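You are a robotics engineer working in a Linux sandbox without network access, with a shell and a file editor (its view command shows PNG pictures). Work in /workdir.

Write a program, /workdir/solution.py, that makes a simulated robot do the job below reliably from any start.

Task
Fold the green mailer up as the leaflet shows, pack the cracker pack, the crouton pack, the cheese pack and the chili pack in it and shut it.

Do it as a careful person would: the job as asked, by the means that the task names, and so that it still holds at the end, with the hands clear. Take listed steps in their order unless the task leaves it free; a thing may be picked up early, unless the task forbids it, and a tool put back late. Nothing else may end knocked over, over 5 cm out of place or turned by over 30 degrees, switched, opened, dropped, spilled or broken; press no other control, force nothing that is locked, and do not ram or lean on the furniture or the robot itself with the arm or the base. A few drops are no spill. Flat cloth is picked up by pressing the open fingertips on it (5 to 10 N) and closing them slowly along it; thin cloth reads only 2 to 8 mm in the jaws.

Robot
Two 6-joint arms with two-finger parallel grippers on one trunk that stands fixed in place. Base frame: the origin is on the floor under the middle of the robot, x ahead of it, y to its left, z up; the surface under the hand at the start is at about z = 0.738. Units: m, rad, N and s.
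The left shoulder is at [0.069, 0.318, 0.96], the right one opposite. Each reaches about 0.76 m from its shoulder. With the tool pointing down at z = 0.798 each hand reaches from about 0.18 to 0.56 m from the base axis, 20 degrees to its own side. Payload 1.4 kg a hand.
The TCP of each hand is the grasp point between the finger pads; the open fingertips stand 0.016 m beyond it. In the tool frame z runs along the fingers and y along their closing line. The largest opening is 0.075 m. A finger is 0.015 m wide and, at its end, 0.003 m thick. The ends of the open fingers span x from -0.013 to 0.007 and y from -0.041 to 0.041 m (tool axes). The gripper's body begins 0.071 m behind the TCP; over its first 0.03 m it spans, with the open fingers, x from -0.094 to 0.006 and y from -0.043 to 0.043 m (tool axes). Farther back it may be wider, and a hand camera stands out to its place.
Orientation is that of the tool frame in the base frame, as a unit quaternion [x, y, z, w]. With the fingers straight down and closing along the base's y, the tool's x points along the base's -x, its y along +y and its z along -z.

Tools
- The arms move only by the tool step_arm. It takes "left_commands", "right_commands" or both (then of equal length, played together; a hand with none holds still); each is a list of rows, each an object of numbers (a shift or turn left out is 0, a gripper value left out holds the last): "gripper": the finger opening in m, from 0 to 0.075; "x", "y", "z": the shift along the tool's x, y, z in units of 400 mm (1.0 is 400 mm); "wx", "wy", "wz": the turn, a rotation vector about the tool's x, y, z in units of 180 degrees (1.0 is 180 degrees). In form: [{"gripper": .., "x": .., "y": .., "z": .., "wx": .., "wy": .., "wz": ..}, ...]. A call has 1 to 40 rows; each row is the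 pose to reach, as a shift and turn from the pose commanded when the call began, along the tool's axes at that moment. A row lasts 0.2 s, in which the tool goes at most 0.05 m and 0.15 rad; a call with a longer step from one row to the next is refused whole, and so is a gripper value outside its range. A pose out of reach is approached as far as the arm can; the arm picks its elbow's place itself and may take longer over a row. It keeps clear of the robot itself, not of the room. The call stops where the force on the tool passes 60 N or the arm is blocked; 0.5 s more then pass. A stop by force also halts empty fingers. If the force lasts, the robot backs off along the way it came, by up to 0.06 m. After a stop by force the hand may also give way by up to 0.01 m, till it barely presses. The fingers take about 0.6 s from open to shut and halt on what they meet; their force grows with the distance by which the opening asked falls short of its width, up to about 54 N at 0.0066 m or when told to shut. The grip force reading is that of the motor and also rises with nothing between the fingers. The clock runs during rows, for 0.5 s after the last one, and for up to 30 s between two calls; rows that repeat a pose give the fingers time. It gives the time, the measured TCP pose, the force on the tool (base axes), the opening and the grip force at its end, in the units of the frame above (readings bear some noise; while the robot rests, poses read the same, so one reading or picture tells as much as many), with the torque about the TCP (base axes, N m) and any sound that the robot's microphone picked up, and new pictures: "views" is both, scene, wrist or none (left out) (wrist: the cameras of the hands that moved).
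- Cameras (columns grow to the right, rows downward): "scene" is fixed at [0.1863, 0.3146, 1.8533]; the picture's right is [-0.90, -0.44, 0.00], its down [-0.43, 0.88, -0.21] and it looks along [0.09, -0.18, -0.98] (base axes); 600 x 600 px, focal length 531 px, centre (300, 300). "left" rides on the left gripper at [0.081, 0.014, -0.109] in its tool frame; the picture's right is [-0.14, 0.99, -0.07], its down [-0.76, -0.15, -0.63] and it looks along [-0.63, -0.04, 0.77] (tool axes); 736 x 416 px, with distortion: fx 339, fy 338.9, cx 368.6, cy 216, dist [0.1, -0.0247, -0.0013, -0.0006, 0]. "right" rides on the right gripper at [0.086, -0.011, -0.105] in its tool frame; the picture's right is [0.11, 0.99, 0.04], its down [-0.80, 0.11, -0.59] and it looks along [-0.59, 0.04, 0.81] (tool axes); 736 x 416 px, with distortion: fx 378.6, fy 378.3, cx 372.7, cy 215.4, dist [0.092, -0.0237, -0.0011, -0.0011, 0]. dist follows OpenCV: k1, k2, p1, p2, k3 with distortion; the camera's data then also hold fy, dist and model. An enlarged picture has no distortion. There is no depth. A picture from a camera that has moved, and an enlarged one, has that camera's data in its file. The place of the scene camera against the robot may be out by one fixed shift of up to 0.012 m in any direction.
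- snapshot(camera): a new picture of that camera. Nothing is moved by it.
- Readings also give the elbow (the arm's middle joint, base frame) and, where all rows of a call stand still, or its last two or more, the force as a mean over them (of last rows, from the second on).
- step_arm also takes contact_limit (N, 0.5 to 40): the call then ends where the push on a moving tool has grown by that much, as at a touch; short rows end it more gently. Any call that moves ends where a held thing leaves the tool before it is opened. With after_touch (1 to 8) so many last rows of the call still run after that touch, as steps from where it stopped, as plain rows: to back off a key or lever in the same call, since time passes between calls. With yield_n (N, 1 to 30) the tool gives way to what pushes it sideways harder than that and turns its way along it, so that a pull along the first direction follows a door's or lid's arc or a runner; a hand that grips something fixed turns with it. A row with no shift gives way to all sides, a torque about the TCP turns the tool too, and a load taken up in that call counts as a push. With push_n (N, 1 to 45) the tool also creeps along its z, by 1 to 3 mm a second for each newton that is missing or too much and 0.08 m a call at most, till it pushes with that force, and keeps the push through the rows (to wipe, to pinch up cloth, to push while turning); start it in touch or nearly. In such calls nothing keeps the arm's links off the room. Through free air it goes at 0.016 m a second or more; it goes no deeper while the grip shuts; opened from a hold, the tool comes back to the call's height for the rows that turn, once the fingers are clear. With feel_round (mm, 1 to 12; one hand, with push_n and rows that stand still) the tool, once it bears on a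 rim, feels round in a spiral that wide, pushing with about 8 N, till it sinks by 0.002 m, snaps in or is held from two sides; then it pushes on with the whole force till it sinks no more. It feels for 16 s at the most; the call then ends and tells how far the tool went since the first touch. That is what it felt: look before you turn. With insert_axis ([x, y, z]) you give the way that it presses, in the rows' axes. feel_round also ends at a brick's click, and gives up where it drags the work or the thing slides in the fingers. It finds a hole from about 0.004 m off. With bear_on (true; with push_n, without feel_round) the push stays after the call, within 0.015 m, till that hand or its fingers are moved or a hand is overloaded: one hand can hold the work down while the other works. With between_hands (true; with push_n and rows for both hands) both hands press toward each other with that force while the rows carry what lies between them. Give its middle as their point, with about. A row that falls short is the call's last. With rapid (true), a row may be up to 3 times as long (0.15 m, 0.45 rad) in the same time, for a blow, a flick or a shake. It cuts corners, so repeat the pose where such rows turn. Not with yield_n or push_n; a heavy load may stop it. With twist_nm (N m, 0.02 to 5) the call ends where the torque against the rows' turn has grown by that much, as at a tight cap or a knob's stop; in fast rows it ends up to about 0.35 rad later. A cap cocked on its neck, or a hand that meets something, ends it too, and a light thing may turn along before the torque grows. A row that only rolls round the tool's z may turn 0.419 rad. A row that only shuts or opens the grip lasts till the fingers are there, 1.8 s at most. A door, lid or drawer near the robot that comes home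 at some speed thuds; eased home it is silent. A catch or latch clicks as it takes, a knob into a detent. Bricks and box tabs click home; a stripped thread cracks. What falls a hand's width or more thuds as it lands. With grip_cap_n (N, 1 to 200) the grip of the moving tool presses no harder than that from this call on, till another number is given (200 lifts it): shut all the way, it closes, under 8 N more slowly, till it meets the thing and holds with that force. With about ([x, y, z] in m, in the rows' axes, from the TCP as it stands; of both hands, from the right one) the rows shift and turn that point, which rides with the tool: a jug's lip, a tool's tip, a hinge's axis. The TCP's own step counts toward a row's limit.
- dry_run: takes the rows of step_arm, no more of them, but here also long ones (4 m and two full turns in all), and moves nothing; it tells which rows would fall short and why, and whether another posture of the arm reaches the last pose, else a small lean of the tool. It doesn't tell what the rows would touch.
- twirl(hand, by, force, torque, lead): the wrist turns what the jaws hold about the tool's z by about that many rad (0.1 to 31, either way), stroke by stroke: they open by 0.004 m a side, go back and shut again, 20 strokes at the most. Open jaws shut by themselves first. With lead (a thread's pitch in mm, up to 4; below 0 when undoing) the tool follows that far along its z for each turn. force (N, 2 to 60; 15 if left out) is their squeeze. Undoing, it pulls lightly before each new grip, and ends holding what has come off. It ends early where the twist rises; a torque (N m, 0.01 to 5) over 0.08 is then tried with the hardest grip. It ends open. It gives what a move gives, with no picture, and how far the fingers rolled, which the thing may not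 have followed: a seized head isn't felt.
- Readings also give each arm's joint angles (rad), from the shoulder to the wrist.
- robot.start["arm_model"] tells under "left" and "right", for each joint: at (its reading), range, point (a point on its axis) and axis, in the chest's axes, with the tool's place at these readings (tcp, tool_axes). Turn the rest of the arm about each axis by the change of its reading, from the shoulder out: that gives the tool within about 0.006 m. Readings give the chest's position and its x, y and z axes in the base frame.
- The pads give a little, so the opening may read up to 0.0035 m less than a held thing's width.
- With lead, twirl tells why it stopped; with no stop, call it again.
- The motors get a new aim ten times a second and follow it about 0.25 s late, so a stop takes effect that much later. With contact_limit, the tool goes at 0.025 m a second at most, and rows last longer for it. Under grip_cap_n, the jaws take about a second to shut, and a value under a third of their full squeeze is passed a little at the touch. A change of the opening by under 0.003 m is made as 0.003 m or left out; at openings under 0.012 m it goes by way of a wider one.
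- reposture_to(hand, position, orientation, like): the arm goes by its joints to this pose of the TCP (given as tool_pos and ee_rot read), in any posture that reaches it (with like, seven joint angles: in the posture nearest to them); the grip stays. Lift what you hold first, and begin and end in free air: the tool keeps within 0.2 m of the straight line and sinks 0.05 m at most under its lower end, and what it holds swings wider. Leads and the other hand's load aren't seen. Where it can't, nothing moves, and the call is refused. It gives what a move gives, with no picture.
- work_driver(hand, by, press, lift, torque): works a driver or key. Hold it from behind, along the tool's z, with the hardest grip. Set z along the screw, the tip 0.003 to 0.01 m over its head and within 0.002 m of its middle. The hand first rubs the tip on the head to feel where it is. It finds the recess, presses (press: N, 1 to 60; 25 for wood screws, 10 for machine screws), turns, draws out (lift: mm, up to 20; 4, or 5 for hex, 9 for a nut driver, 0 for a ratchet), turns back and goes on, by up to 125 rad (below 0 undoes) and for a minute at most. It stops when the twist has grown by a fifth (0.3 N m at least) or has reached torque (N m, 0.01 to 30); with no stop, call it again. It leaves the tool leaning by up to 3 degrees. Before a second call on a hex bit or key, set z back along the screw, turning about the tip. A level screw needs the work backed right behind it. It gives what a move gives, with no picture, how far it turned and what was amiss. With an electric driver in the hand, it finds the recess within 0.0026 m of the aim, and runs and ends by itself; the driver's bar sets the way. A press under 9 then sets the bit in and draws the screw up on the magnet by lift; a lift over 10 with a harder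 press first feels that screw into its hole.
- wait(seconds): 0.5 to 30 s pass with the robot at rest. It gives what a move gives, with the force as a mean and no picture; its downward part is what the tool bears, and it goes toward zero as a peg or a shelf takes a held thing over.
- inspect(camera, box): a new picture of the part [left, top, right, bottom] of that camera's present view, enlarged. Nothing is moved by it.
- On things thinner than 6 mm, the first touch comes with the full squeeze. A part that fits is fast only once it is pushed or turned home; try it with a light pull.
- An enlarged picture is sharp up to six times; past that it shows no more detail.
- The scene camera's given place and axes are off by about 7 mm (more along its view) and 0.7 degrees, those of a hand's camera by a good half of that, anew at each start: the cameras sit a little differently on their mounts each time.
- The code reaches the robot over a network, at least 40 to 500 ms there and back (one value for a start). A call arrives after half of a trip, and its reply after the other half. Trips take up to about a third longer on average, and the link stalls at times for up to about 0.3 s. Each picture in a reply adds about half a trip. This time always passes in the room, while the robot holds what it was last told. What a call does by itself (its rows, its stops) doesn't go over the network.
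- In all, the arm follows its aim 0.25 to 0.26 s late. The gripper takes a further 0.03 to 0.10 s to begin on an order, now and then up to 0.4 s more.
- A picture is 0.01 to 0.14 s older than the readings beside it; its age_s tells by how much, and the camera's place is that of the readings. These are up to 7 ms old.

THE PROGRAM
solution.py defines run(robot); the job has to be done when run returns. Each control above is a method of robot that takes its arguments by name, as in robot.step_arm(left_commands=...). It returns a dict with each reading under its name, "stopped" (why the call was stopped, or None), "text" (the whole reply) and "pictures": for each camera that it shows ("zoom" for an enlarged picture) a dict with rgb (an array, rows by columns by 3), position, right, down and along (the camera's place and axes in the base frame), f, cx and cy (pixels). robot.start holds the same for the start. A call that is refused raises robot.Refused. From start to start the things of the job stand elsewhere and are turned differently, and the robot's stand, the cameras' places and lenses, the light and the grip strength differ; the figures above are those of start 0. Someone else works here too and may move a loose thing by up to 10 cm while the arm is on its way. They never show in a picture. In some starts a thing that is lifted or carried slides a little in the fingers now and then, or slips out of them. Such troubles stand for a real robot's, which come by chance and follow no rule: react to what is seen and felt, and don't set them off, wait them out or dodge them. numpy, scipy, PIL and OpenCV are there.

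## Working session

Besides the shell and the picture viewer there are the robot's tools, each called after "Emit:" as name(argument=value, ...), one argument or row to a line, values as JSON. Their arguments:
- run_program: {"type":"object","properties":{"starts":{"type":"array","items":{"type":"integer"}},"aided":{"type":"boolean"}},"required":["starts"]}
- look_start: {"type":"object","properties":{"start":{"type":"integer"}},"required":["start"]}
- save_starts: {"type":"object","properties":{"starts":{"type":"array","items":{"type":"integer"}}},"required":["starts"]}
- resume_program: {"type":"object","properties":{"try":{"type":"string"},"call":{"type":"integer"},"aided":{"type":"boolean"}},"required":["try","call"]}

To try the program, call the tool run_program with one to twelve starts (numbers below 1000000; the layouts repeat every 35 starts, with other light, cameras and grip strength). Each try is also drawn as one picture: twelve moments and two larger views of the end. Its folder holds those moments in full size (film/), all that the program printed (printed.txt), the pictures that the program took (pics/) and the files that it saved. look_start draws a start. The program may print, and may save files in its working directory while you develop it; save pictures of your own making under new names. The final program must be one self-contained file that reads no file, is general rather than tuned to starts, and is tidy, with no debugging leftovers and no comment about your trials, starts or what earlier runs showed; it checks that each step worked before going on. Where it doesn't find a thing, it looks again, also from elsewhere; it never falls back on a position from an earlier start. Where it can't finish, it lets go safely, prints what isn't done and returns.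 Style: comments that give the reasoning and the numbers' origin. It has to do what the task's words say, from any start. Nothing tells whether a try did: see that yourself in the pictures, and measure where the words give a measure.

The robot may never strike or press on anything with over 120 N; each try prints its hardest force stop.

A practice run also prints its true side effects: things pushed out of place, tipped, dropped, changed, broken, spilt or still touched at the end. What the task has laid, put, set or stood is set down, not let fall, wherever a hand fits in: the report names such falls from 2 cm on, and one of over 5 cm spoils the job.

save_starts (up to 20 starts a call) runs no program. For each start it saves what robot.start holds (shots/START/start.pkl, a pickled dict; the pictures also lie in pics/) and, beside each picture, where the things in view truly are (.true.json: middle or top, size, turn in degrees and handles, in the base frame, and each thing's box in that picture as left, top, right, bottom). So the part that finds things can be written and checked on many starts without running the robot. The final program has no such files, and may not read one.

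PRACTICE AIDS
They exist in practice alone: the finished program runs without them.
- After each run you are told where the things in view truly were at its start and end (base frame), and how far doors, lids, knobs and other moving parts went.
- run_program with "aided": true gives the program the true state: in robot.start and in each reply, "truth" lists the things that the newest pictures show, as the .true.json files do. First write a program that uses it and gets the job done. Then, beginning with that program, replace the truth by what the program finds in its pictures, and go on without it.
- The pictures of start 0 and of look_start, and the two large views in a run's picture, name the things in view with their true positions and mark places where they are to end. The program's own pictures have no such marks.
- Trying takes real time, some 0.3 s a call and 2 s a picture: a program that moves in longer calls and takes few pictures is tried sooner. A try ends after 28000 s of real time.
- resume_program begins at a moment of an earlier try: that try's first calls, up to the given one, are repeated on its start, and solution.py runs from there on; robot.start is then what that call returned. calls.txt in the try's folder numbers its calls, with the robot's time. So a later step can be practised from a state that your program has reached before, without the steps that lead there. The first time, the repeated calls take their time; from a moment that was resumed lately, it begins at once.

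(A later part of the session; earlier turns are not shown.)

```bash
cd /workdir && cat src/f_shut.py; K='bw|[lr](be|fe|iw|ow|wt)' V='jaws|^REAL' W=140 bash dev/sec.sh 112_99 packed shut | head -90
```

```text
# ---------------------------------------------------------------- shutting

RIM = 66.0                             # the height of the tray's walls
HINGE = Crease((0, 64, 64.6), UP, 184, np.array([0.0, -1.0, 0.0]))      # of the lid
SHUT_X = 460       # any nearer, the hands that turn the lid would bring their cameras to the chest


def flap_edge(lid, flap):
    """The middle of the tuck flap's free edge at these angles."""
    return HINGE.at(lid, 124.6) + 58 * HINGE.along(lid + flap)


def flat_on(lean):
    """Axes of the left hand that turn its fingers' flat side to the tray, leaning off it."""
    return rx(lean) @ ry(-35) @ downward(180)


class Closer(Packer):
    """Shuts the lid with its wings and its tuck flap inside. The right hand holds the mailer,
    and the left one works near it, or the mailer would swivel."""

    def side_views(self, sides):
        """Views in which the lid and its flap show in profile."""
        def beside(side):
            return self.mailer.aim((200 * side, -80, 150), ry(25 * side) @ downward(90 * side - 90),
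                                   grip=75, swing=True, pace=40)

        self.rig.move({side: [beside(side)] * 2 for side in sides})
        return [self.rig.view(side) for side in sides]

    def wing_aim(self, side, wing, lid, press=0, **more):
        """The aim that grips a wing by its corner. The hand stands 38 degrees off the crease, which
        its sloping side must not cross, and leans 77 at most, or its camera meets the table."""
        folded = rx(lid) @ rz(-side * wing)
        axes = folded @ ry(min(38, 77 - lid) * side) @ downward(90 * side - 90)
        tip = HINGE.centre + (92.2 * side, 0, 0) + folded @ (40 * side, 0, 90) + axes @ (3, 0, 10)
        return self.mailer.aim(tip, axes, -press * UP, pace=6, **more)

    def take_wing(self, side):
        name = SIDE_NAME[side] + " lid wing"
        self.grip(side, lambda: self.wing_aim(side, self.mailer[name], self.mailer["lid"]),
                  lid=(0, 40), **{name: (0, 90)})
        return self.mailer[name]

    def leave_wing(self, side):
        eased = Aim(*self.arms[side].place(), pace=8)
        self.rig.go(side, eased, replace(eased, grip=20))
        self.rig.go(side, *[eased.shifted(self.mailer.axes @ by, grip=20) for by in (
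            (0, -32, 10), (50 * side, -32, 15), (110 * side, -20, 70))])

    def flap_aim(self, lid, press=0):
        """The left hand's grip on the tuck flap before it is folded."""
        slope = lid - max(lid - 46, 0) * 0.3      # a flap bent ahead would tip the mailer
        tip = HINGE.at(lid, 124.6) + 30 * HINGE.along(slope) + (-45, 0, 0)
        return self.mailer.aim(tip, rx(slope) @ ry(-25) @ downward(180), -press * UP, pace=6)

    def wings_in(self):
        """Both hands fold the wings and by them bring the lid half down, where they enter the
        tray. The right one stays, as the lid would spring up again, and the left takes the flap."""
        def both(*rows, **options):
            self.rig.move({side: [self.wing_aim(side, max(wing, start[side]), *row) for wing, *row in rows]
                           for side in self.arms}, **options)

        self.square_up(20)
        for _ in range(3):
            start = {side: self.take_wing(side) for side in (RIGHT, LEFT)}
            # It is lifted a little on the way to its place; dragged by its lid, it would tip over.
            both(*[(wing, 0, 0.5) for wing in np.linspace(0, 95, 9)], (95, 0, -4), (95, 0, -4))
            self.mailer.update({"left lid wing": 89, "right lid wing": 89}, **self.square(SHUT_X))
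            both(*[(95, 0, -4)] * 3, (95, 0, 0), (95, 10, 2), (95, 20, 2), (95, 30, 3))
            # For the last of the way the grip is light, so that the wings can turn in it.
            both((95, 30, 3), (94, 40, 4), *[(92, 52, 5)] * 10, grip_cap_n=5)
            self.pinch(RIGHT)
            self.leave_wing(LEFT)
            self.look([LEFT], earlier=self.side_views([LEFT]), lid=(0, 70))
            # A wing that comes down on a wall stops the lid before 30 degrees.
            if self.mailer["lid"] > 36:
                with suppress(Trouble):
                    self.grip(LEFT, lambda: self.flap_aim(self.mailer["lid"] - 2), 52, lid=(30, 70))
                    return
            self.leave_wing(RIGHT)
            self.look(lid=(0, 40), left_lid_wing=(30, 90), right_lid_wing=(30, 90))
        raise Trouble("the lid's wings won't enter the tray")

    def lid_aim(self, lid, press, x=60, radius=98):
        """The right fingertips bear on the lid. Pushing straight down they would slide off it,
        and square to it they would shove the mailer away; so they push in between."""
        return self.mailer.aim(HINGE.at(lid, radius, 2) + (x, 0, 0), ry(40) @ downward(-90),
                               press * HINGE.along(150 + lid / 3), pace=5)

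    def lower_lid(self):
        """Half open, the lid is too steep to be pressed on. So the left hand draws it down by
        its flap, and only then hands it over to the right fingertips."""
        self.leave_wing(RIGHT)
        self.rig.go(LEFT, *[self.flap_aim(lid, 3) for lid in np.linspace(self.mailer["lid"], 70, 4)])
        self.look([RIGHT], lid=(50, 85))
        self.come_down(RIGHT, *[self.lid_aim(self.mailer["lid"] - 2, f) for f in (0, 3, 3)], height=75)
        loose = Aim(*self.arms[LEFT].place(), pace=10)
        self.rig.go(LEFT, loose, replace(loose, grip=50), loose.shifted(-52 * loose.axes[:, 2], grip=50),
                    loose.shifted(self.mailer.axes @ (-100, -45, 60), grip=50, pace=25))

    def bend_flap(self):
        """The left hand bends the flap down over the front wall, which breaks its crease. That
        levers the lid's front up, so the right hand holds the lid down near its hinge."""
        def aim(angle, share=1.3):      # an unbroken crease takes more than it yields at
            return self.mailer.aim(edge.at(angle, 38, 4), flat_on(10), share * edge.push(angle, 38), pace=6)

        edge, hold = Crease((35, -65.5, 64), (0, -1, 0), 175, -UP), partial(self.lid_aim, radius=40)
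        self.rig.go(RIGHT, *[self.lid_aim(a, 4) for a in np.linspace(self.mailer["lid"], 88, 4)],
                    *[self.lid_aim(*row) for row in ((90, 9), (90, 9), (88, 3), (72, 1), (55, 0))],
                    *[hold(*row) for row in ((35, 0), (35, 0), (65, 2), (80, 8), (90, 20), (90, 20))])
        self.look([LEFT], lid=(60, 92))
        self.come_down(LEFT, aim(-18), height=60)
        self.braced(LEFT, *map(aim, np.linspace(0, 60, 6)), aim(60), aim(60))
        self.braced(LEFT, aim(40, 0.4), aim(0))
        self.rig.go(LEFT, aim(-18).shifted(self.mailer.axes @ (-80, -40, 70), pace=20))
        self.withdraw(sides=[LEFT])
        self.rig.go(RIGHT, hold(85, 5), hold(65, 1), hold(35, 0))
        self.let_go(RIGHT)

    def flap_seen(self, sides=(LEFT, RIGHT)):
        """Where the flap's edge is."""
        self.measure(self.side_views(sides), lid=(35, 95), tuck_flap=(4, 112))
        return flap_edge(self.mailer["lid"], self.mailer["tuck flap"])

    def recentre(self):
        """Takes the mailer between the fingertips of both hands and slides it back to its place."""
        def aim(side, out, up, push, pace):
            return Aim(self.mailer.at(out * side, 0, up), rx(47 * side) @ downward(-90 * side),
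                       self.mailer.axes @ (-push * side, 0, push / 8), pace=pace)

        def both(*rows):
            self.rig.move({side: [aim(side, *row) for row in rows] for side in self.arms})

        both((160, 110, 0, 30), (125, 35, 0, 15), (108, 35, 0, 6), *[(108, 35, 6, 6)] * 2)
        self.mailer.update(self.square(SHUT_X))
        both(*[(108, 35, 6, 6)] * 3, (108, 35, 0, 6), (130, 35, 0, 10), (170, 120, 0, 30))

    def raise_lid(self):
        """Lifts the lid by the flap's edge, which leans on the side of the left fingers."""
        def aim(lid, push, back=0):
            _, y, z = flap_edge(lid, self.mailer["tuck flap"])
            return self.mailer.aim((38, y + 2 - back, max(z - 24, 10)), flat_on(30),
                                   (0, push, push / 2), pace=6)

        lids = [lid for lid in np.arange(self.mailer["lid"], 40, -2)
                if flap_edge(lid, self.mailer["tuck flap"])[2] < 128]
        self.come_down(LEFT, aim(lids[0], 0, 42), height=90)
        self.braced(LEFT, aim(lids[0], 0, 6), *map(aim, lids, np.linspace(2.5, 1, len(lids))))
        self.lift_off(LEFT, self.mailer.axes @ (-60, -55, 60))

    def shoehorn(self):
        """Folds the flap under by its edge, with the side of the left fingers, and sets these just
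        inside the front wall, where they will guide it down."""
        def aim(y, z, lean, push, lift=0.0, x=45):
            return self.mailer.aim((x, y, z), flat_on(lean), (0, push, lift), pace=5)

        _, y, z = flap_edge(self.mailer["lid"], self.mailer["tuck flap"]) - (0, 4, 16)
        self.come_down(LEFT, aim(y - 18, z, 0, 0, x=68), height=70)
        # The crease yields at 3.7 N square to the flap's edge, or at half of that if it has been
        # folded under before. End on, it takes more at first.
        push = np.interp(self.mailer["tuck flap"], (33, 48), (3.4, 1.8))
        self.braced(LEFT, aim(y, z, 0, 0.6 * push, x=68), aim(y + 8, z - 2, 0, 1.5 * push, -1, x=68),
                    aim(-78, 82, 10, 1.2 * push, x=62))
        for _ in range(4):
            reached = self.braced(LEFT, *[aim(-50, 78, 17, push, 0.3)] * 2)
            lag = -50 - self.mailer.local(self.arms[LEFT].place()[0])[1]
            if lag < 2.5 or not reached:
                break
            push += min(0.25 * lag, 2)
        self.braced(LEFT, aim(-50, 60, 17, push, -0.5), *[aim(-51, 48, 17, push - 1, -1.5)] * 2,
                    *[aim(-55, 48, 22, 0, -1)] * 3)
        self.lift_off(RIGHT, self.mailer.axes @ (40, 0, 100))

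    def tuck_in(self, edge):
        rim = self.mailer.aim((99, 0, RIM), ry(40) @ downward(-90), pace=10)
        self.rig.go(RIGHT, rim.shifted(rim.axes @ (0, 0, -70), swing=True, pace=40))
        self.come_down(RIGHT, *[replace(rim, force=-f * UP) for f in (0, 3, 25)], height=12)
        # The lid has to rise as the flap is pushed under it. For that the flap's edge must stand
        # 35 mm higher than the lid's crease, and the wings' friction may keep it lower.
        for _ in range(3):
            if edge[2] < 100:
                self.raise_lid()
                edge = self.flap_seen([LEFT])
        self.shoehorn()
        # At 72 degrees the flap is 20 mm down in the tray, and the fingers must make room.
        self.come_down(RIGHT, *[self.lid_aim(*row, 67) for row in (
            (54, 0), (62, 4), (68, 6), (72, 7), (72, 7))], height=45)
        # The fingertip lags by up to 10 degrees, and by more if the flap has caught on something.
        # It stays where it has met the lid, or it would swivel the mailer as that comes free.
        touch = self.mailer.local(self.arms[RIGHT].place()[0])
        press = partial(self.lid_aim, x=touch[0], radius=np.hypot(*(touch - HINGE.centre)[1:]))
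        entered = HINGE.angle_of(touch) > 58
        self.rig.move({LEFT: [Aim(*self.arms[LEFT].place(), pace=6)],
                       RIGHT: [press(72, 6) if entered else press(HINGE.angle_of(touch), 5)]})
        horn = self.arms[LEFT].aim
        self.rig.go(LEFT, horn.shifted(self.mailer.axes @ (0, -14, 40), force=2 * UP),
                    horn.shifted(self.mailer.axes @ (0, -60, 55), pace=12),
                    horn.shifted(self.mailer.axes @ (-70, -60, 100), pace=25))
        if entered:
            self.rig.go(RIGHT, press(82, 7), *[press(90, 9)] * 3)
        self.let_go(RIGHT)

    def shut(self):
        self.wings_in()
        self.lower_lid()
        self.bend_flap()
        pressed = False
        for _ in range(10):
            edge = self.flap_seen()
            tucked = edge[1] > -72 and edge[2] < RIM - 10
            if tucked and pressed and self.mailer["lid"] > 87:
                self.withdraw()
                return
            if self.mailer.off(self.mailer.but(self.square(SHUT_X))) > 30:
                self.recentre()
            elif not tucked:
                self.tuck_in(edge)
                pressed = False
            else:
                self.come_down(RIGHT, *[self.lid_aim(a, f, 0) for a, f in (
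                    (78, 0), (88, 4), (90, 15), (90, 15))], height=50)
                self.let_go(RIGHT)
                pressed = True
        raise Trouble("the lid won't stay shut")


# ---------------------------------------------------------------- the job

class Job(Closer):
    def steps(self):
        return [("finding the mailer and the packs", self.survey),
                ("laying the mailer out", self.lay_out),
                ("folding the mailer up", self.fold_tray),
                ("packing the four packs", self.pack_up),
                ("shutting the lid", self.shut)]

    def give_up(self):
        """Puts back what is held and takes the hands away, as far as they can still be moved."""
        for side, arm in self.arms.items():
            with suppress(Trouble, self.rig.robot.Refused):
                if self.load and self.load[0] == side:
                    home = self.load[1]
                    self.rig.go(side, arm.aim.shifted(80 * UP), home.shifted(80 * UP, swing=True))
                    self.set_down(side, home, 75)
                self.let_go(side)


def run(robot):
    job = Job(robot)
    steps = job.steps()
    for done, (_, step) in enumerate(steps):
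        try:
            step()
        except Exception as trouble:        # whatever it is, the hands have to let go
            job.give_up()
            print(f"Stopped, as {trouble}. Not done: {', '.join(what for what, _ in steps[done:])}.")
            return
    print("The mailer is folded, packed and shut.")
CK packed #856 t=1897 est(448.3 2.0 -89.6) d(-2.3 0.0 1.5 -0.4) tilt0 fw=?/88 l=?/3 llw=6/0 rlw=6/0 
   P 856  che[ 35 -25  12] 1 t0 chi[-38 -20  12] 1 t0 cra[42 29 13] 1 t0 cro[-43  28  13] 1 t0
 #862 draw_to:5 l tip[-33 -64 44] off[2 2 1] w36 F[0.1 0.1 -0.5] d(-0 -2 -0) fw=90
 #863 pinch:3 l tip[-35 -65 44] off[0 1 1] w2 F[0.4 0.2 -0.9] d(-0 -0 -0) fw=89
 #864 draw_to:9 l tip[-34 -63 44] off[1 2 1] w2 F[0.1 -0.2 -0.6] d(-2 4 0) TILT1 fw=89
 #865 let_go:4 l tip[-35 -62 44] off[-1 1 0] w25 F[0.1 -0.1 -0.2] d(-2 4 0) fw=89
LOOK 0.3s #870 t=1919 est(422.6 3.0 -89.1) d(-0.6 -1.0 1.5 -0.9) tilt0 fw=?/88 l=?/3 llw=6/0 rlw=6/0 
 #876 grip:6 r tip[128 61 150] off[0 1 5] w36 F[-0.4 0.3 -1.7] d(1 -1 -1) fw=89 rlw=6
 #877 pinch:3 r tip[127 61 149] off[-1 1 5] w2 F[-0. 0. -1.2] d(2 0 1) fw=89 l=4
 #881 grip:6 l tip[-128 60 148] off[1 0 3] w36 F[0.2 0.3 -0.7] d(2 0 1) llw=6 l=3 rlw=1
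 #882 pinch:3 l tip[-128 59 148] off[0 -1 3] w2 F[0.3 0.5 -0.6] d(2 0 0) l=3
 #883 both:1 l tip[-88 34 155] off[1 6 10] w2 F[0.5 0.4 1.1] d(-2 13 -1) TILT4 llw=96 l=-2 rlw=94
 #884 both:1 l tip[-88 -8 116] off[2 -1 0] w2 F[-0. 1.2 -3.5] d(1 5 0) llw=95 rlw=94
 #885 both:1 l tip[-91 -24 81] off[0 -2 -2] w3 F[0.1 0.9 -4.6] d(0 6 0) llw=92 rlw=92
 #886 pinch:3 r tip[90 -23 84] off[-1 0 0] w2 F[0.2 -0.1 -4.7] d(0 6 0) llw=91 rlw=92
 #887 leave_wing:2 l tip[-92 -24 82] off[0 1 1] w20 F[0. -0.2 -0.3] d(0 7 0) llw=88 rlw=92
 #888 leave_wing:3 l tip[-199 -44 151] off[2 1 0] w20 F[-0.2 -0.1 0.1] d(0 7 0) fw=89 llw=88 l=50 rlw=92 tf=-8
 #889 side_views:6 l tip[-201 -79 149] off[-1 1 -1] w75 F[0.1 -0.3 0.4] d(0 7 0) fw=89 l=50 rlw=92 tf=-8
LOOK 0.5s #892 t=1976 est(468.1 -1.9 -89.8) d(-1.1 1.9 1.5 -0.2) tilt0 fw=89/88 l=50/52 tf=-8/0 llw=?/89 rlw=92/89 
 #896 grip:6 l tip[-46 -58 163] off[-1 -3 -1] w48 F[0.8 2.3 -1.6] d(-2 -1 -0) fw=90 llw=88 l=50 rlw=92 tf=-8
 #897 pinch:3 l tip[-44 -54 166] off[1 1 2] w3 F[-0.7 -0.9 0.2] d(-2 -0 -1) fw=90 llw=88 l=49 rlw=90 tf=-4
 #898 leave_wing:2 r tip[88 -30 86] off[0 0 1] w20 F[-0.1 0.4 -1. ] d(-3 -0 -0) fw=90 llw=88 l=47 rlw=88 tf=1
 #899 leave_wing:3 r tip[196 -50 157] off[-3 1 2] w20 F[0.3 1.3 -0.8] d(-3 -0 -0) fw=90 llw=88 l=47 rlw=88 tf=1
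 #900 lower_lid:4 l tip[-47 -81 122] off[-2 -1 1] w2 F[-0.2 -0.1 -3.3] d(-5 1 -0) fw=90 llw=88 l=68 rlw=88 tf=-6
LOOK 1.2s #902 t=2003 est(469.0 10.7 -88.3) d(-0.0 -7.7 1.5 -1.7) tilt0 fw=90/88 l=68/71 tf=-6/0 llw=88/89 rlw=88/89 
 #906 lower_lid:6 r tip[60 -26 100] off[0 0 -2] w0 F[0.3 -0.7 -2.8] d(7 -0 -2) fw=90 llw=88 l=70 rlw=88 tf=-8
 #907 lower_lid:8 l tip[-137 -128 177] off[0 -1 -2] w50 F[-1.1 -2.1 0.3] d(7 -1 -2) fw=90 l=70 rlw=88
 #910 bend_flap:7 r tip[64 25 63] off[4 1 -3] w0 F[-0.2 -0.9 -20. ] d(9 -15 -6) fw=90 l=88 rlw=89
LOOK 0.2s #912 t=2041 est(454.3 -0.6 -94.5) d(-0.3 1.6 1.5 0.5) tilt0 fw=90/88 l=88/92 llw=?/89 rlw=89/89 
 #916 bend_flap:11 l tip[35 -101 80] off[0 0 1] w0 F[0.5 0.4 -0.8] d(-2 -0 1) fw=90 l=88 rlw=89
 #917 bend_flap:12 l tip[37 -86 40] off[2 2 7] w0 F[2.3 7.9 -7.6] d(-2 -0 1) fw=91 l=86 rlw=89 tf=57
 #918 bend_flap:13 l tip[35 -105 63] off[0 -2 -5] w0 F[-0.1 0.2 0.5] d(-2 -0 1) fw=91 l=88 rlw=89 tf=27
 #919 bend_flap:14 l tip[-45 -140 149] off[0 1 0] w0 F[1.2 0.8 -2.2] d(-2 -0 1) fw=91 l=88 rlw=89 tf=27
 #921 bend_flap:16 r tip[60 41 98] off[0 -1 0] w0 F[0.4 -0.2 -0.2] d(5 -21 -5) fw=91 l=61 rlw=88 tf=27
 #924 side_views:6 l tip[-202 -84 150] off[-2 -4 0] w75 F[-0.1 -0.2 2.1] d(5 -21 -5) llw=88 rlw=88
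LOOK 1.7s #926 t=2079 est(432.9 -2.2 -99.3) d(0.1 -1.8 1.5 -0.7) tilt0 fw=?/88 l=?/65 tf=?/22 llw=88/89 rlw=88/89 
 #927 both:1 l tip[-106 2 38] off[2 2 3] w0 F[6.1 0.4 -0.2] d(1 1 -1) llw=89 rlw=89
 #928 both:1 l tip[-170 -1 116] off[0 -1 -4] w0 F[-0.4 -0.1 0.9] d(-2 -27 -2) llw=88 rlw=88
 #929 side_views:6 l tip[-201 -78 148] off[-1 2 -2] w75 F[0.2 -0.2 -0.3] d(-2 -27 -2) llw=88 rlw=88
LOOK 1.8s #931 t=2095 est(431.9 2.4 -92.5) d(1.1 -0.4 1.5 0.5) tilt0 fw=?/88 l=?/65 tf=?/21 llw=88/89 rlw=88/89 
 #932 both:1 l tip[-107 1 37] off[1 1 2] w0 F[6.3 0.4 -0.4] d(0 1 1) llw=89 rlw=89
 #933 both:1 l tip[-172 -2 115] off[-2 -2 -5] w0 F[0.5 0.1 -0.4] d(-0 -27 -1) llw=88 rlw=88
 #934 side_views:6 l tip[-203 -78 148] off[-3 2 -2] w75 F[0.7 -0.1 -1.1] d(-0 -27 -1) llw=88 rlw=88
LOOK 1.7s #936 t=2111 est(431.6 1.4 -91.5) d(1.4 -1.4 1.5 0.5) tilt0 fw=?/88 l=?/64 tf=?/21 llw=88/89 rlw=88/89 
 #937 both:1 l tip[-107 2 39] off[1 2 4] w0 F[6.5 0.4 -0.8] d(0 1 0) llw=89 rlw=89
 #938 both:1 l tip[-172 -2 115] off[-2 -2 -5] w0 F[0.8 0.3 -0.8] d(-1 -27 -1) llw=88 rlw=88
 #939 side_views:6 l tip[-201 -78 150] off[-1 2 0] w75 F[0.5 0.1 -1.8] d(-1 -27 -1) llw=88 rlw=88
LOOK 1.9s #941 t=2126 est(431.5 2.0 -91.6) d(1.5 -1.0 1.5 0.6) tilt0 fw=?/88 l=?/64 tf=?/22 llw=88/89 rlw=88/89 
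 #942 both:1 l tip[-107 1 37] off[1 1 2] w0 F[6.3 0.3 -0.3] d(-0 2 1) llw=89 rlw=89
 #943 both:1 l tip[-171 -2 116] off[-1 -2 -4] w0 F[-0.3 -0.2 0.8] d(-1 -27 -1) llw=88 rlw=88
 #944 side_views:6 l tip[-199 -77 147] off[1 3 -3] w75 F[-0.2 -0.2 0.1] d(-1 -27 -1) llw=88 rlw=88
LOOK 1.7s #946 t=2142 est(431.8 2.0 -91.7) d(1.2 -1.0 1.5 0.7) tilt0 fw=?/88 l=?/64 tf=?/21 llw=88/89 rlw=88/89 
 #947 both:1 l tip[-107 0 37] off[1 0 2] w0 F[6.2 0.3 -0. ] d(-0 1 1) llw=89 rlw=89
 #948 both:1 l tip[-172 -2 116] off[-2 -2 -4] w0 F[0.5 0.3 -0.4] d(-1 -27 -1) llw=88 rlw=88
 #949 side_views:6 l tip[-201 -80 150] off[-1 0 0] w75 F[0.3 0. -0.6] d(-1 -27 -1) llw=88 rlw=88
LOOK 1.7s #951 t=2157 est(431.7 2.2 -91.5) d(1.3 -1.2 1.5 0.5) tilt0 fw=?/88 l=?/64 tf=?/21 llw=88/89 rlw=88/89 
 #952 both:1 l tip[-107 3 38] off[1 3 3] w0 F[7.2 0.9 -1.5] d(0 1 0) llw=89 rlw=89
 #953 both:1 l tip[-169 -3 117] off[1 -3 -3] w0 F[-0.9 -0.1 1.9] d(-1 -27 -1) llw=88 rlw=88
 #954 side_views:6 l tip[-202 -77 148] off[-2 3 -2] w75 F[0.4 -0.2 -1. ] d(-1 -27 -1) llw=88 rlw=88
LOOK 1.9s #956 t=2173 est(431.7 2.3 -91.1) d(1.3 -1.3 1.5 0.1) tilt0 fw=?/88 l=?/64 tf=?/20 llw=88/89 rlw=88/89 
 #957 both:1 l tip[-107 1 39] off[1 1 4] w0 F[6.9 0.8 -1.2] d(0 1 0) llw=89 rlw=89
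 #958 both:1 l tip[-168 -2 117] off[2 -2 -3] w0 F[-0.8 0.1 1. ] d(-1 -27 -1) llw=88 rlw=88
 #959 side_views:6 l tip[-200 -80 148] off[0 0 -2] w75 F[-0.4 -0.4 1.4] d(-1 -27 -1) llw=88 rlw=88
LOOK 1.7s #961 t=2188 est(431.9 1.9 -91.6) d(1.1 -0.9 1.5 0.6) tilt0 fw=?/88 l=?/64 tf=?/19 llw=88/89 rlw=88/89 
 #962 both:1 l tip[-107 2 38] off[1 2 3] w0 F[6.7 0.6 -0.7] d(-0 1 1) llw=89 rlw=89
 #963 both:1 l tip[-171 -2 115] off[-1 -2 -5] w0 F[-0.2 -0.1 0.9] d(-1 -27 -1) llw=88 rlw=88
 #964 side_views:6 l tip[-204 -79 149] off[-4 1 -1] w75 F[0.8 0. -1.8] d(-1 -27 -1) llw=88 rlw=88
LOOK 1.7s #966 t=2204 est(431.4 1.9 -91.6) d(1.6 -0.9 1.5 0.6) tilt0 fw=?/88 l=?/63 tf=?/19 llw=88/89 rlw=88/89 
 #967 both:1 l tip[-107 1 38] off[1 1 3] w0 F[6.5 0.3 -0.7] d(-1 2 1) llw=89 rlw=89
 #968 both:1 l tip[-171 -2 116] off[-1 -2 -4] w0 F[-0.2 -0.1 0.5] d(-2 -27 -1) llw=88 rlw=88
 #969 side_views:6 l tip[-203 -80 149] off[-3 0 -1] w75 F[0.4 -0.1 -0.8] d(-2 -27 -1) llw=88 rlw=88
LOOK 1.9s #971 t=2219 est(431.8 2.7 -91.5) d(1.2 -0.7 1.5 0.5) tilt0 fw=?/88 l=?/63 tf=?/23 llw=88/89 rlw=88/89 
 #972 both:1 l tip[-107 1 38] off[1 1 3] w0 F[6.8 0.6 -0.9] d(-0 1 1) llw=89 rlw=89
 #973 both:1 l tip[-169 0 116] off[1 0 -4] w0 F[-0.4 0.1 0.7] d(-1 -27 -1) llw=88 rlw=88
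TROUBLE the lid won't stay shut
real 4091 cpu 103 MB 334
```

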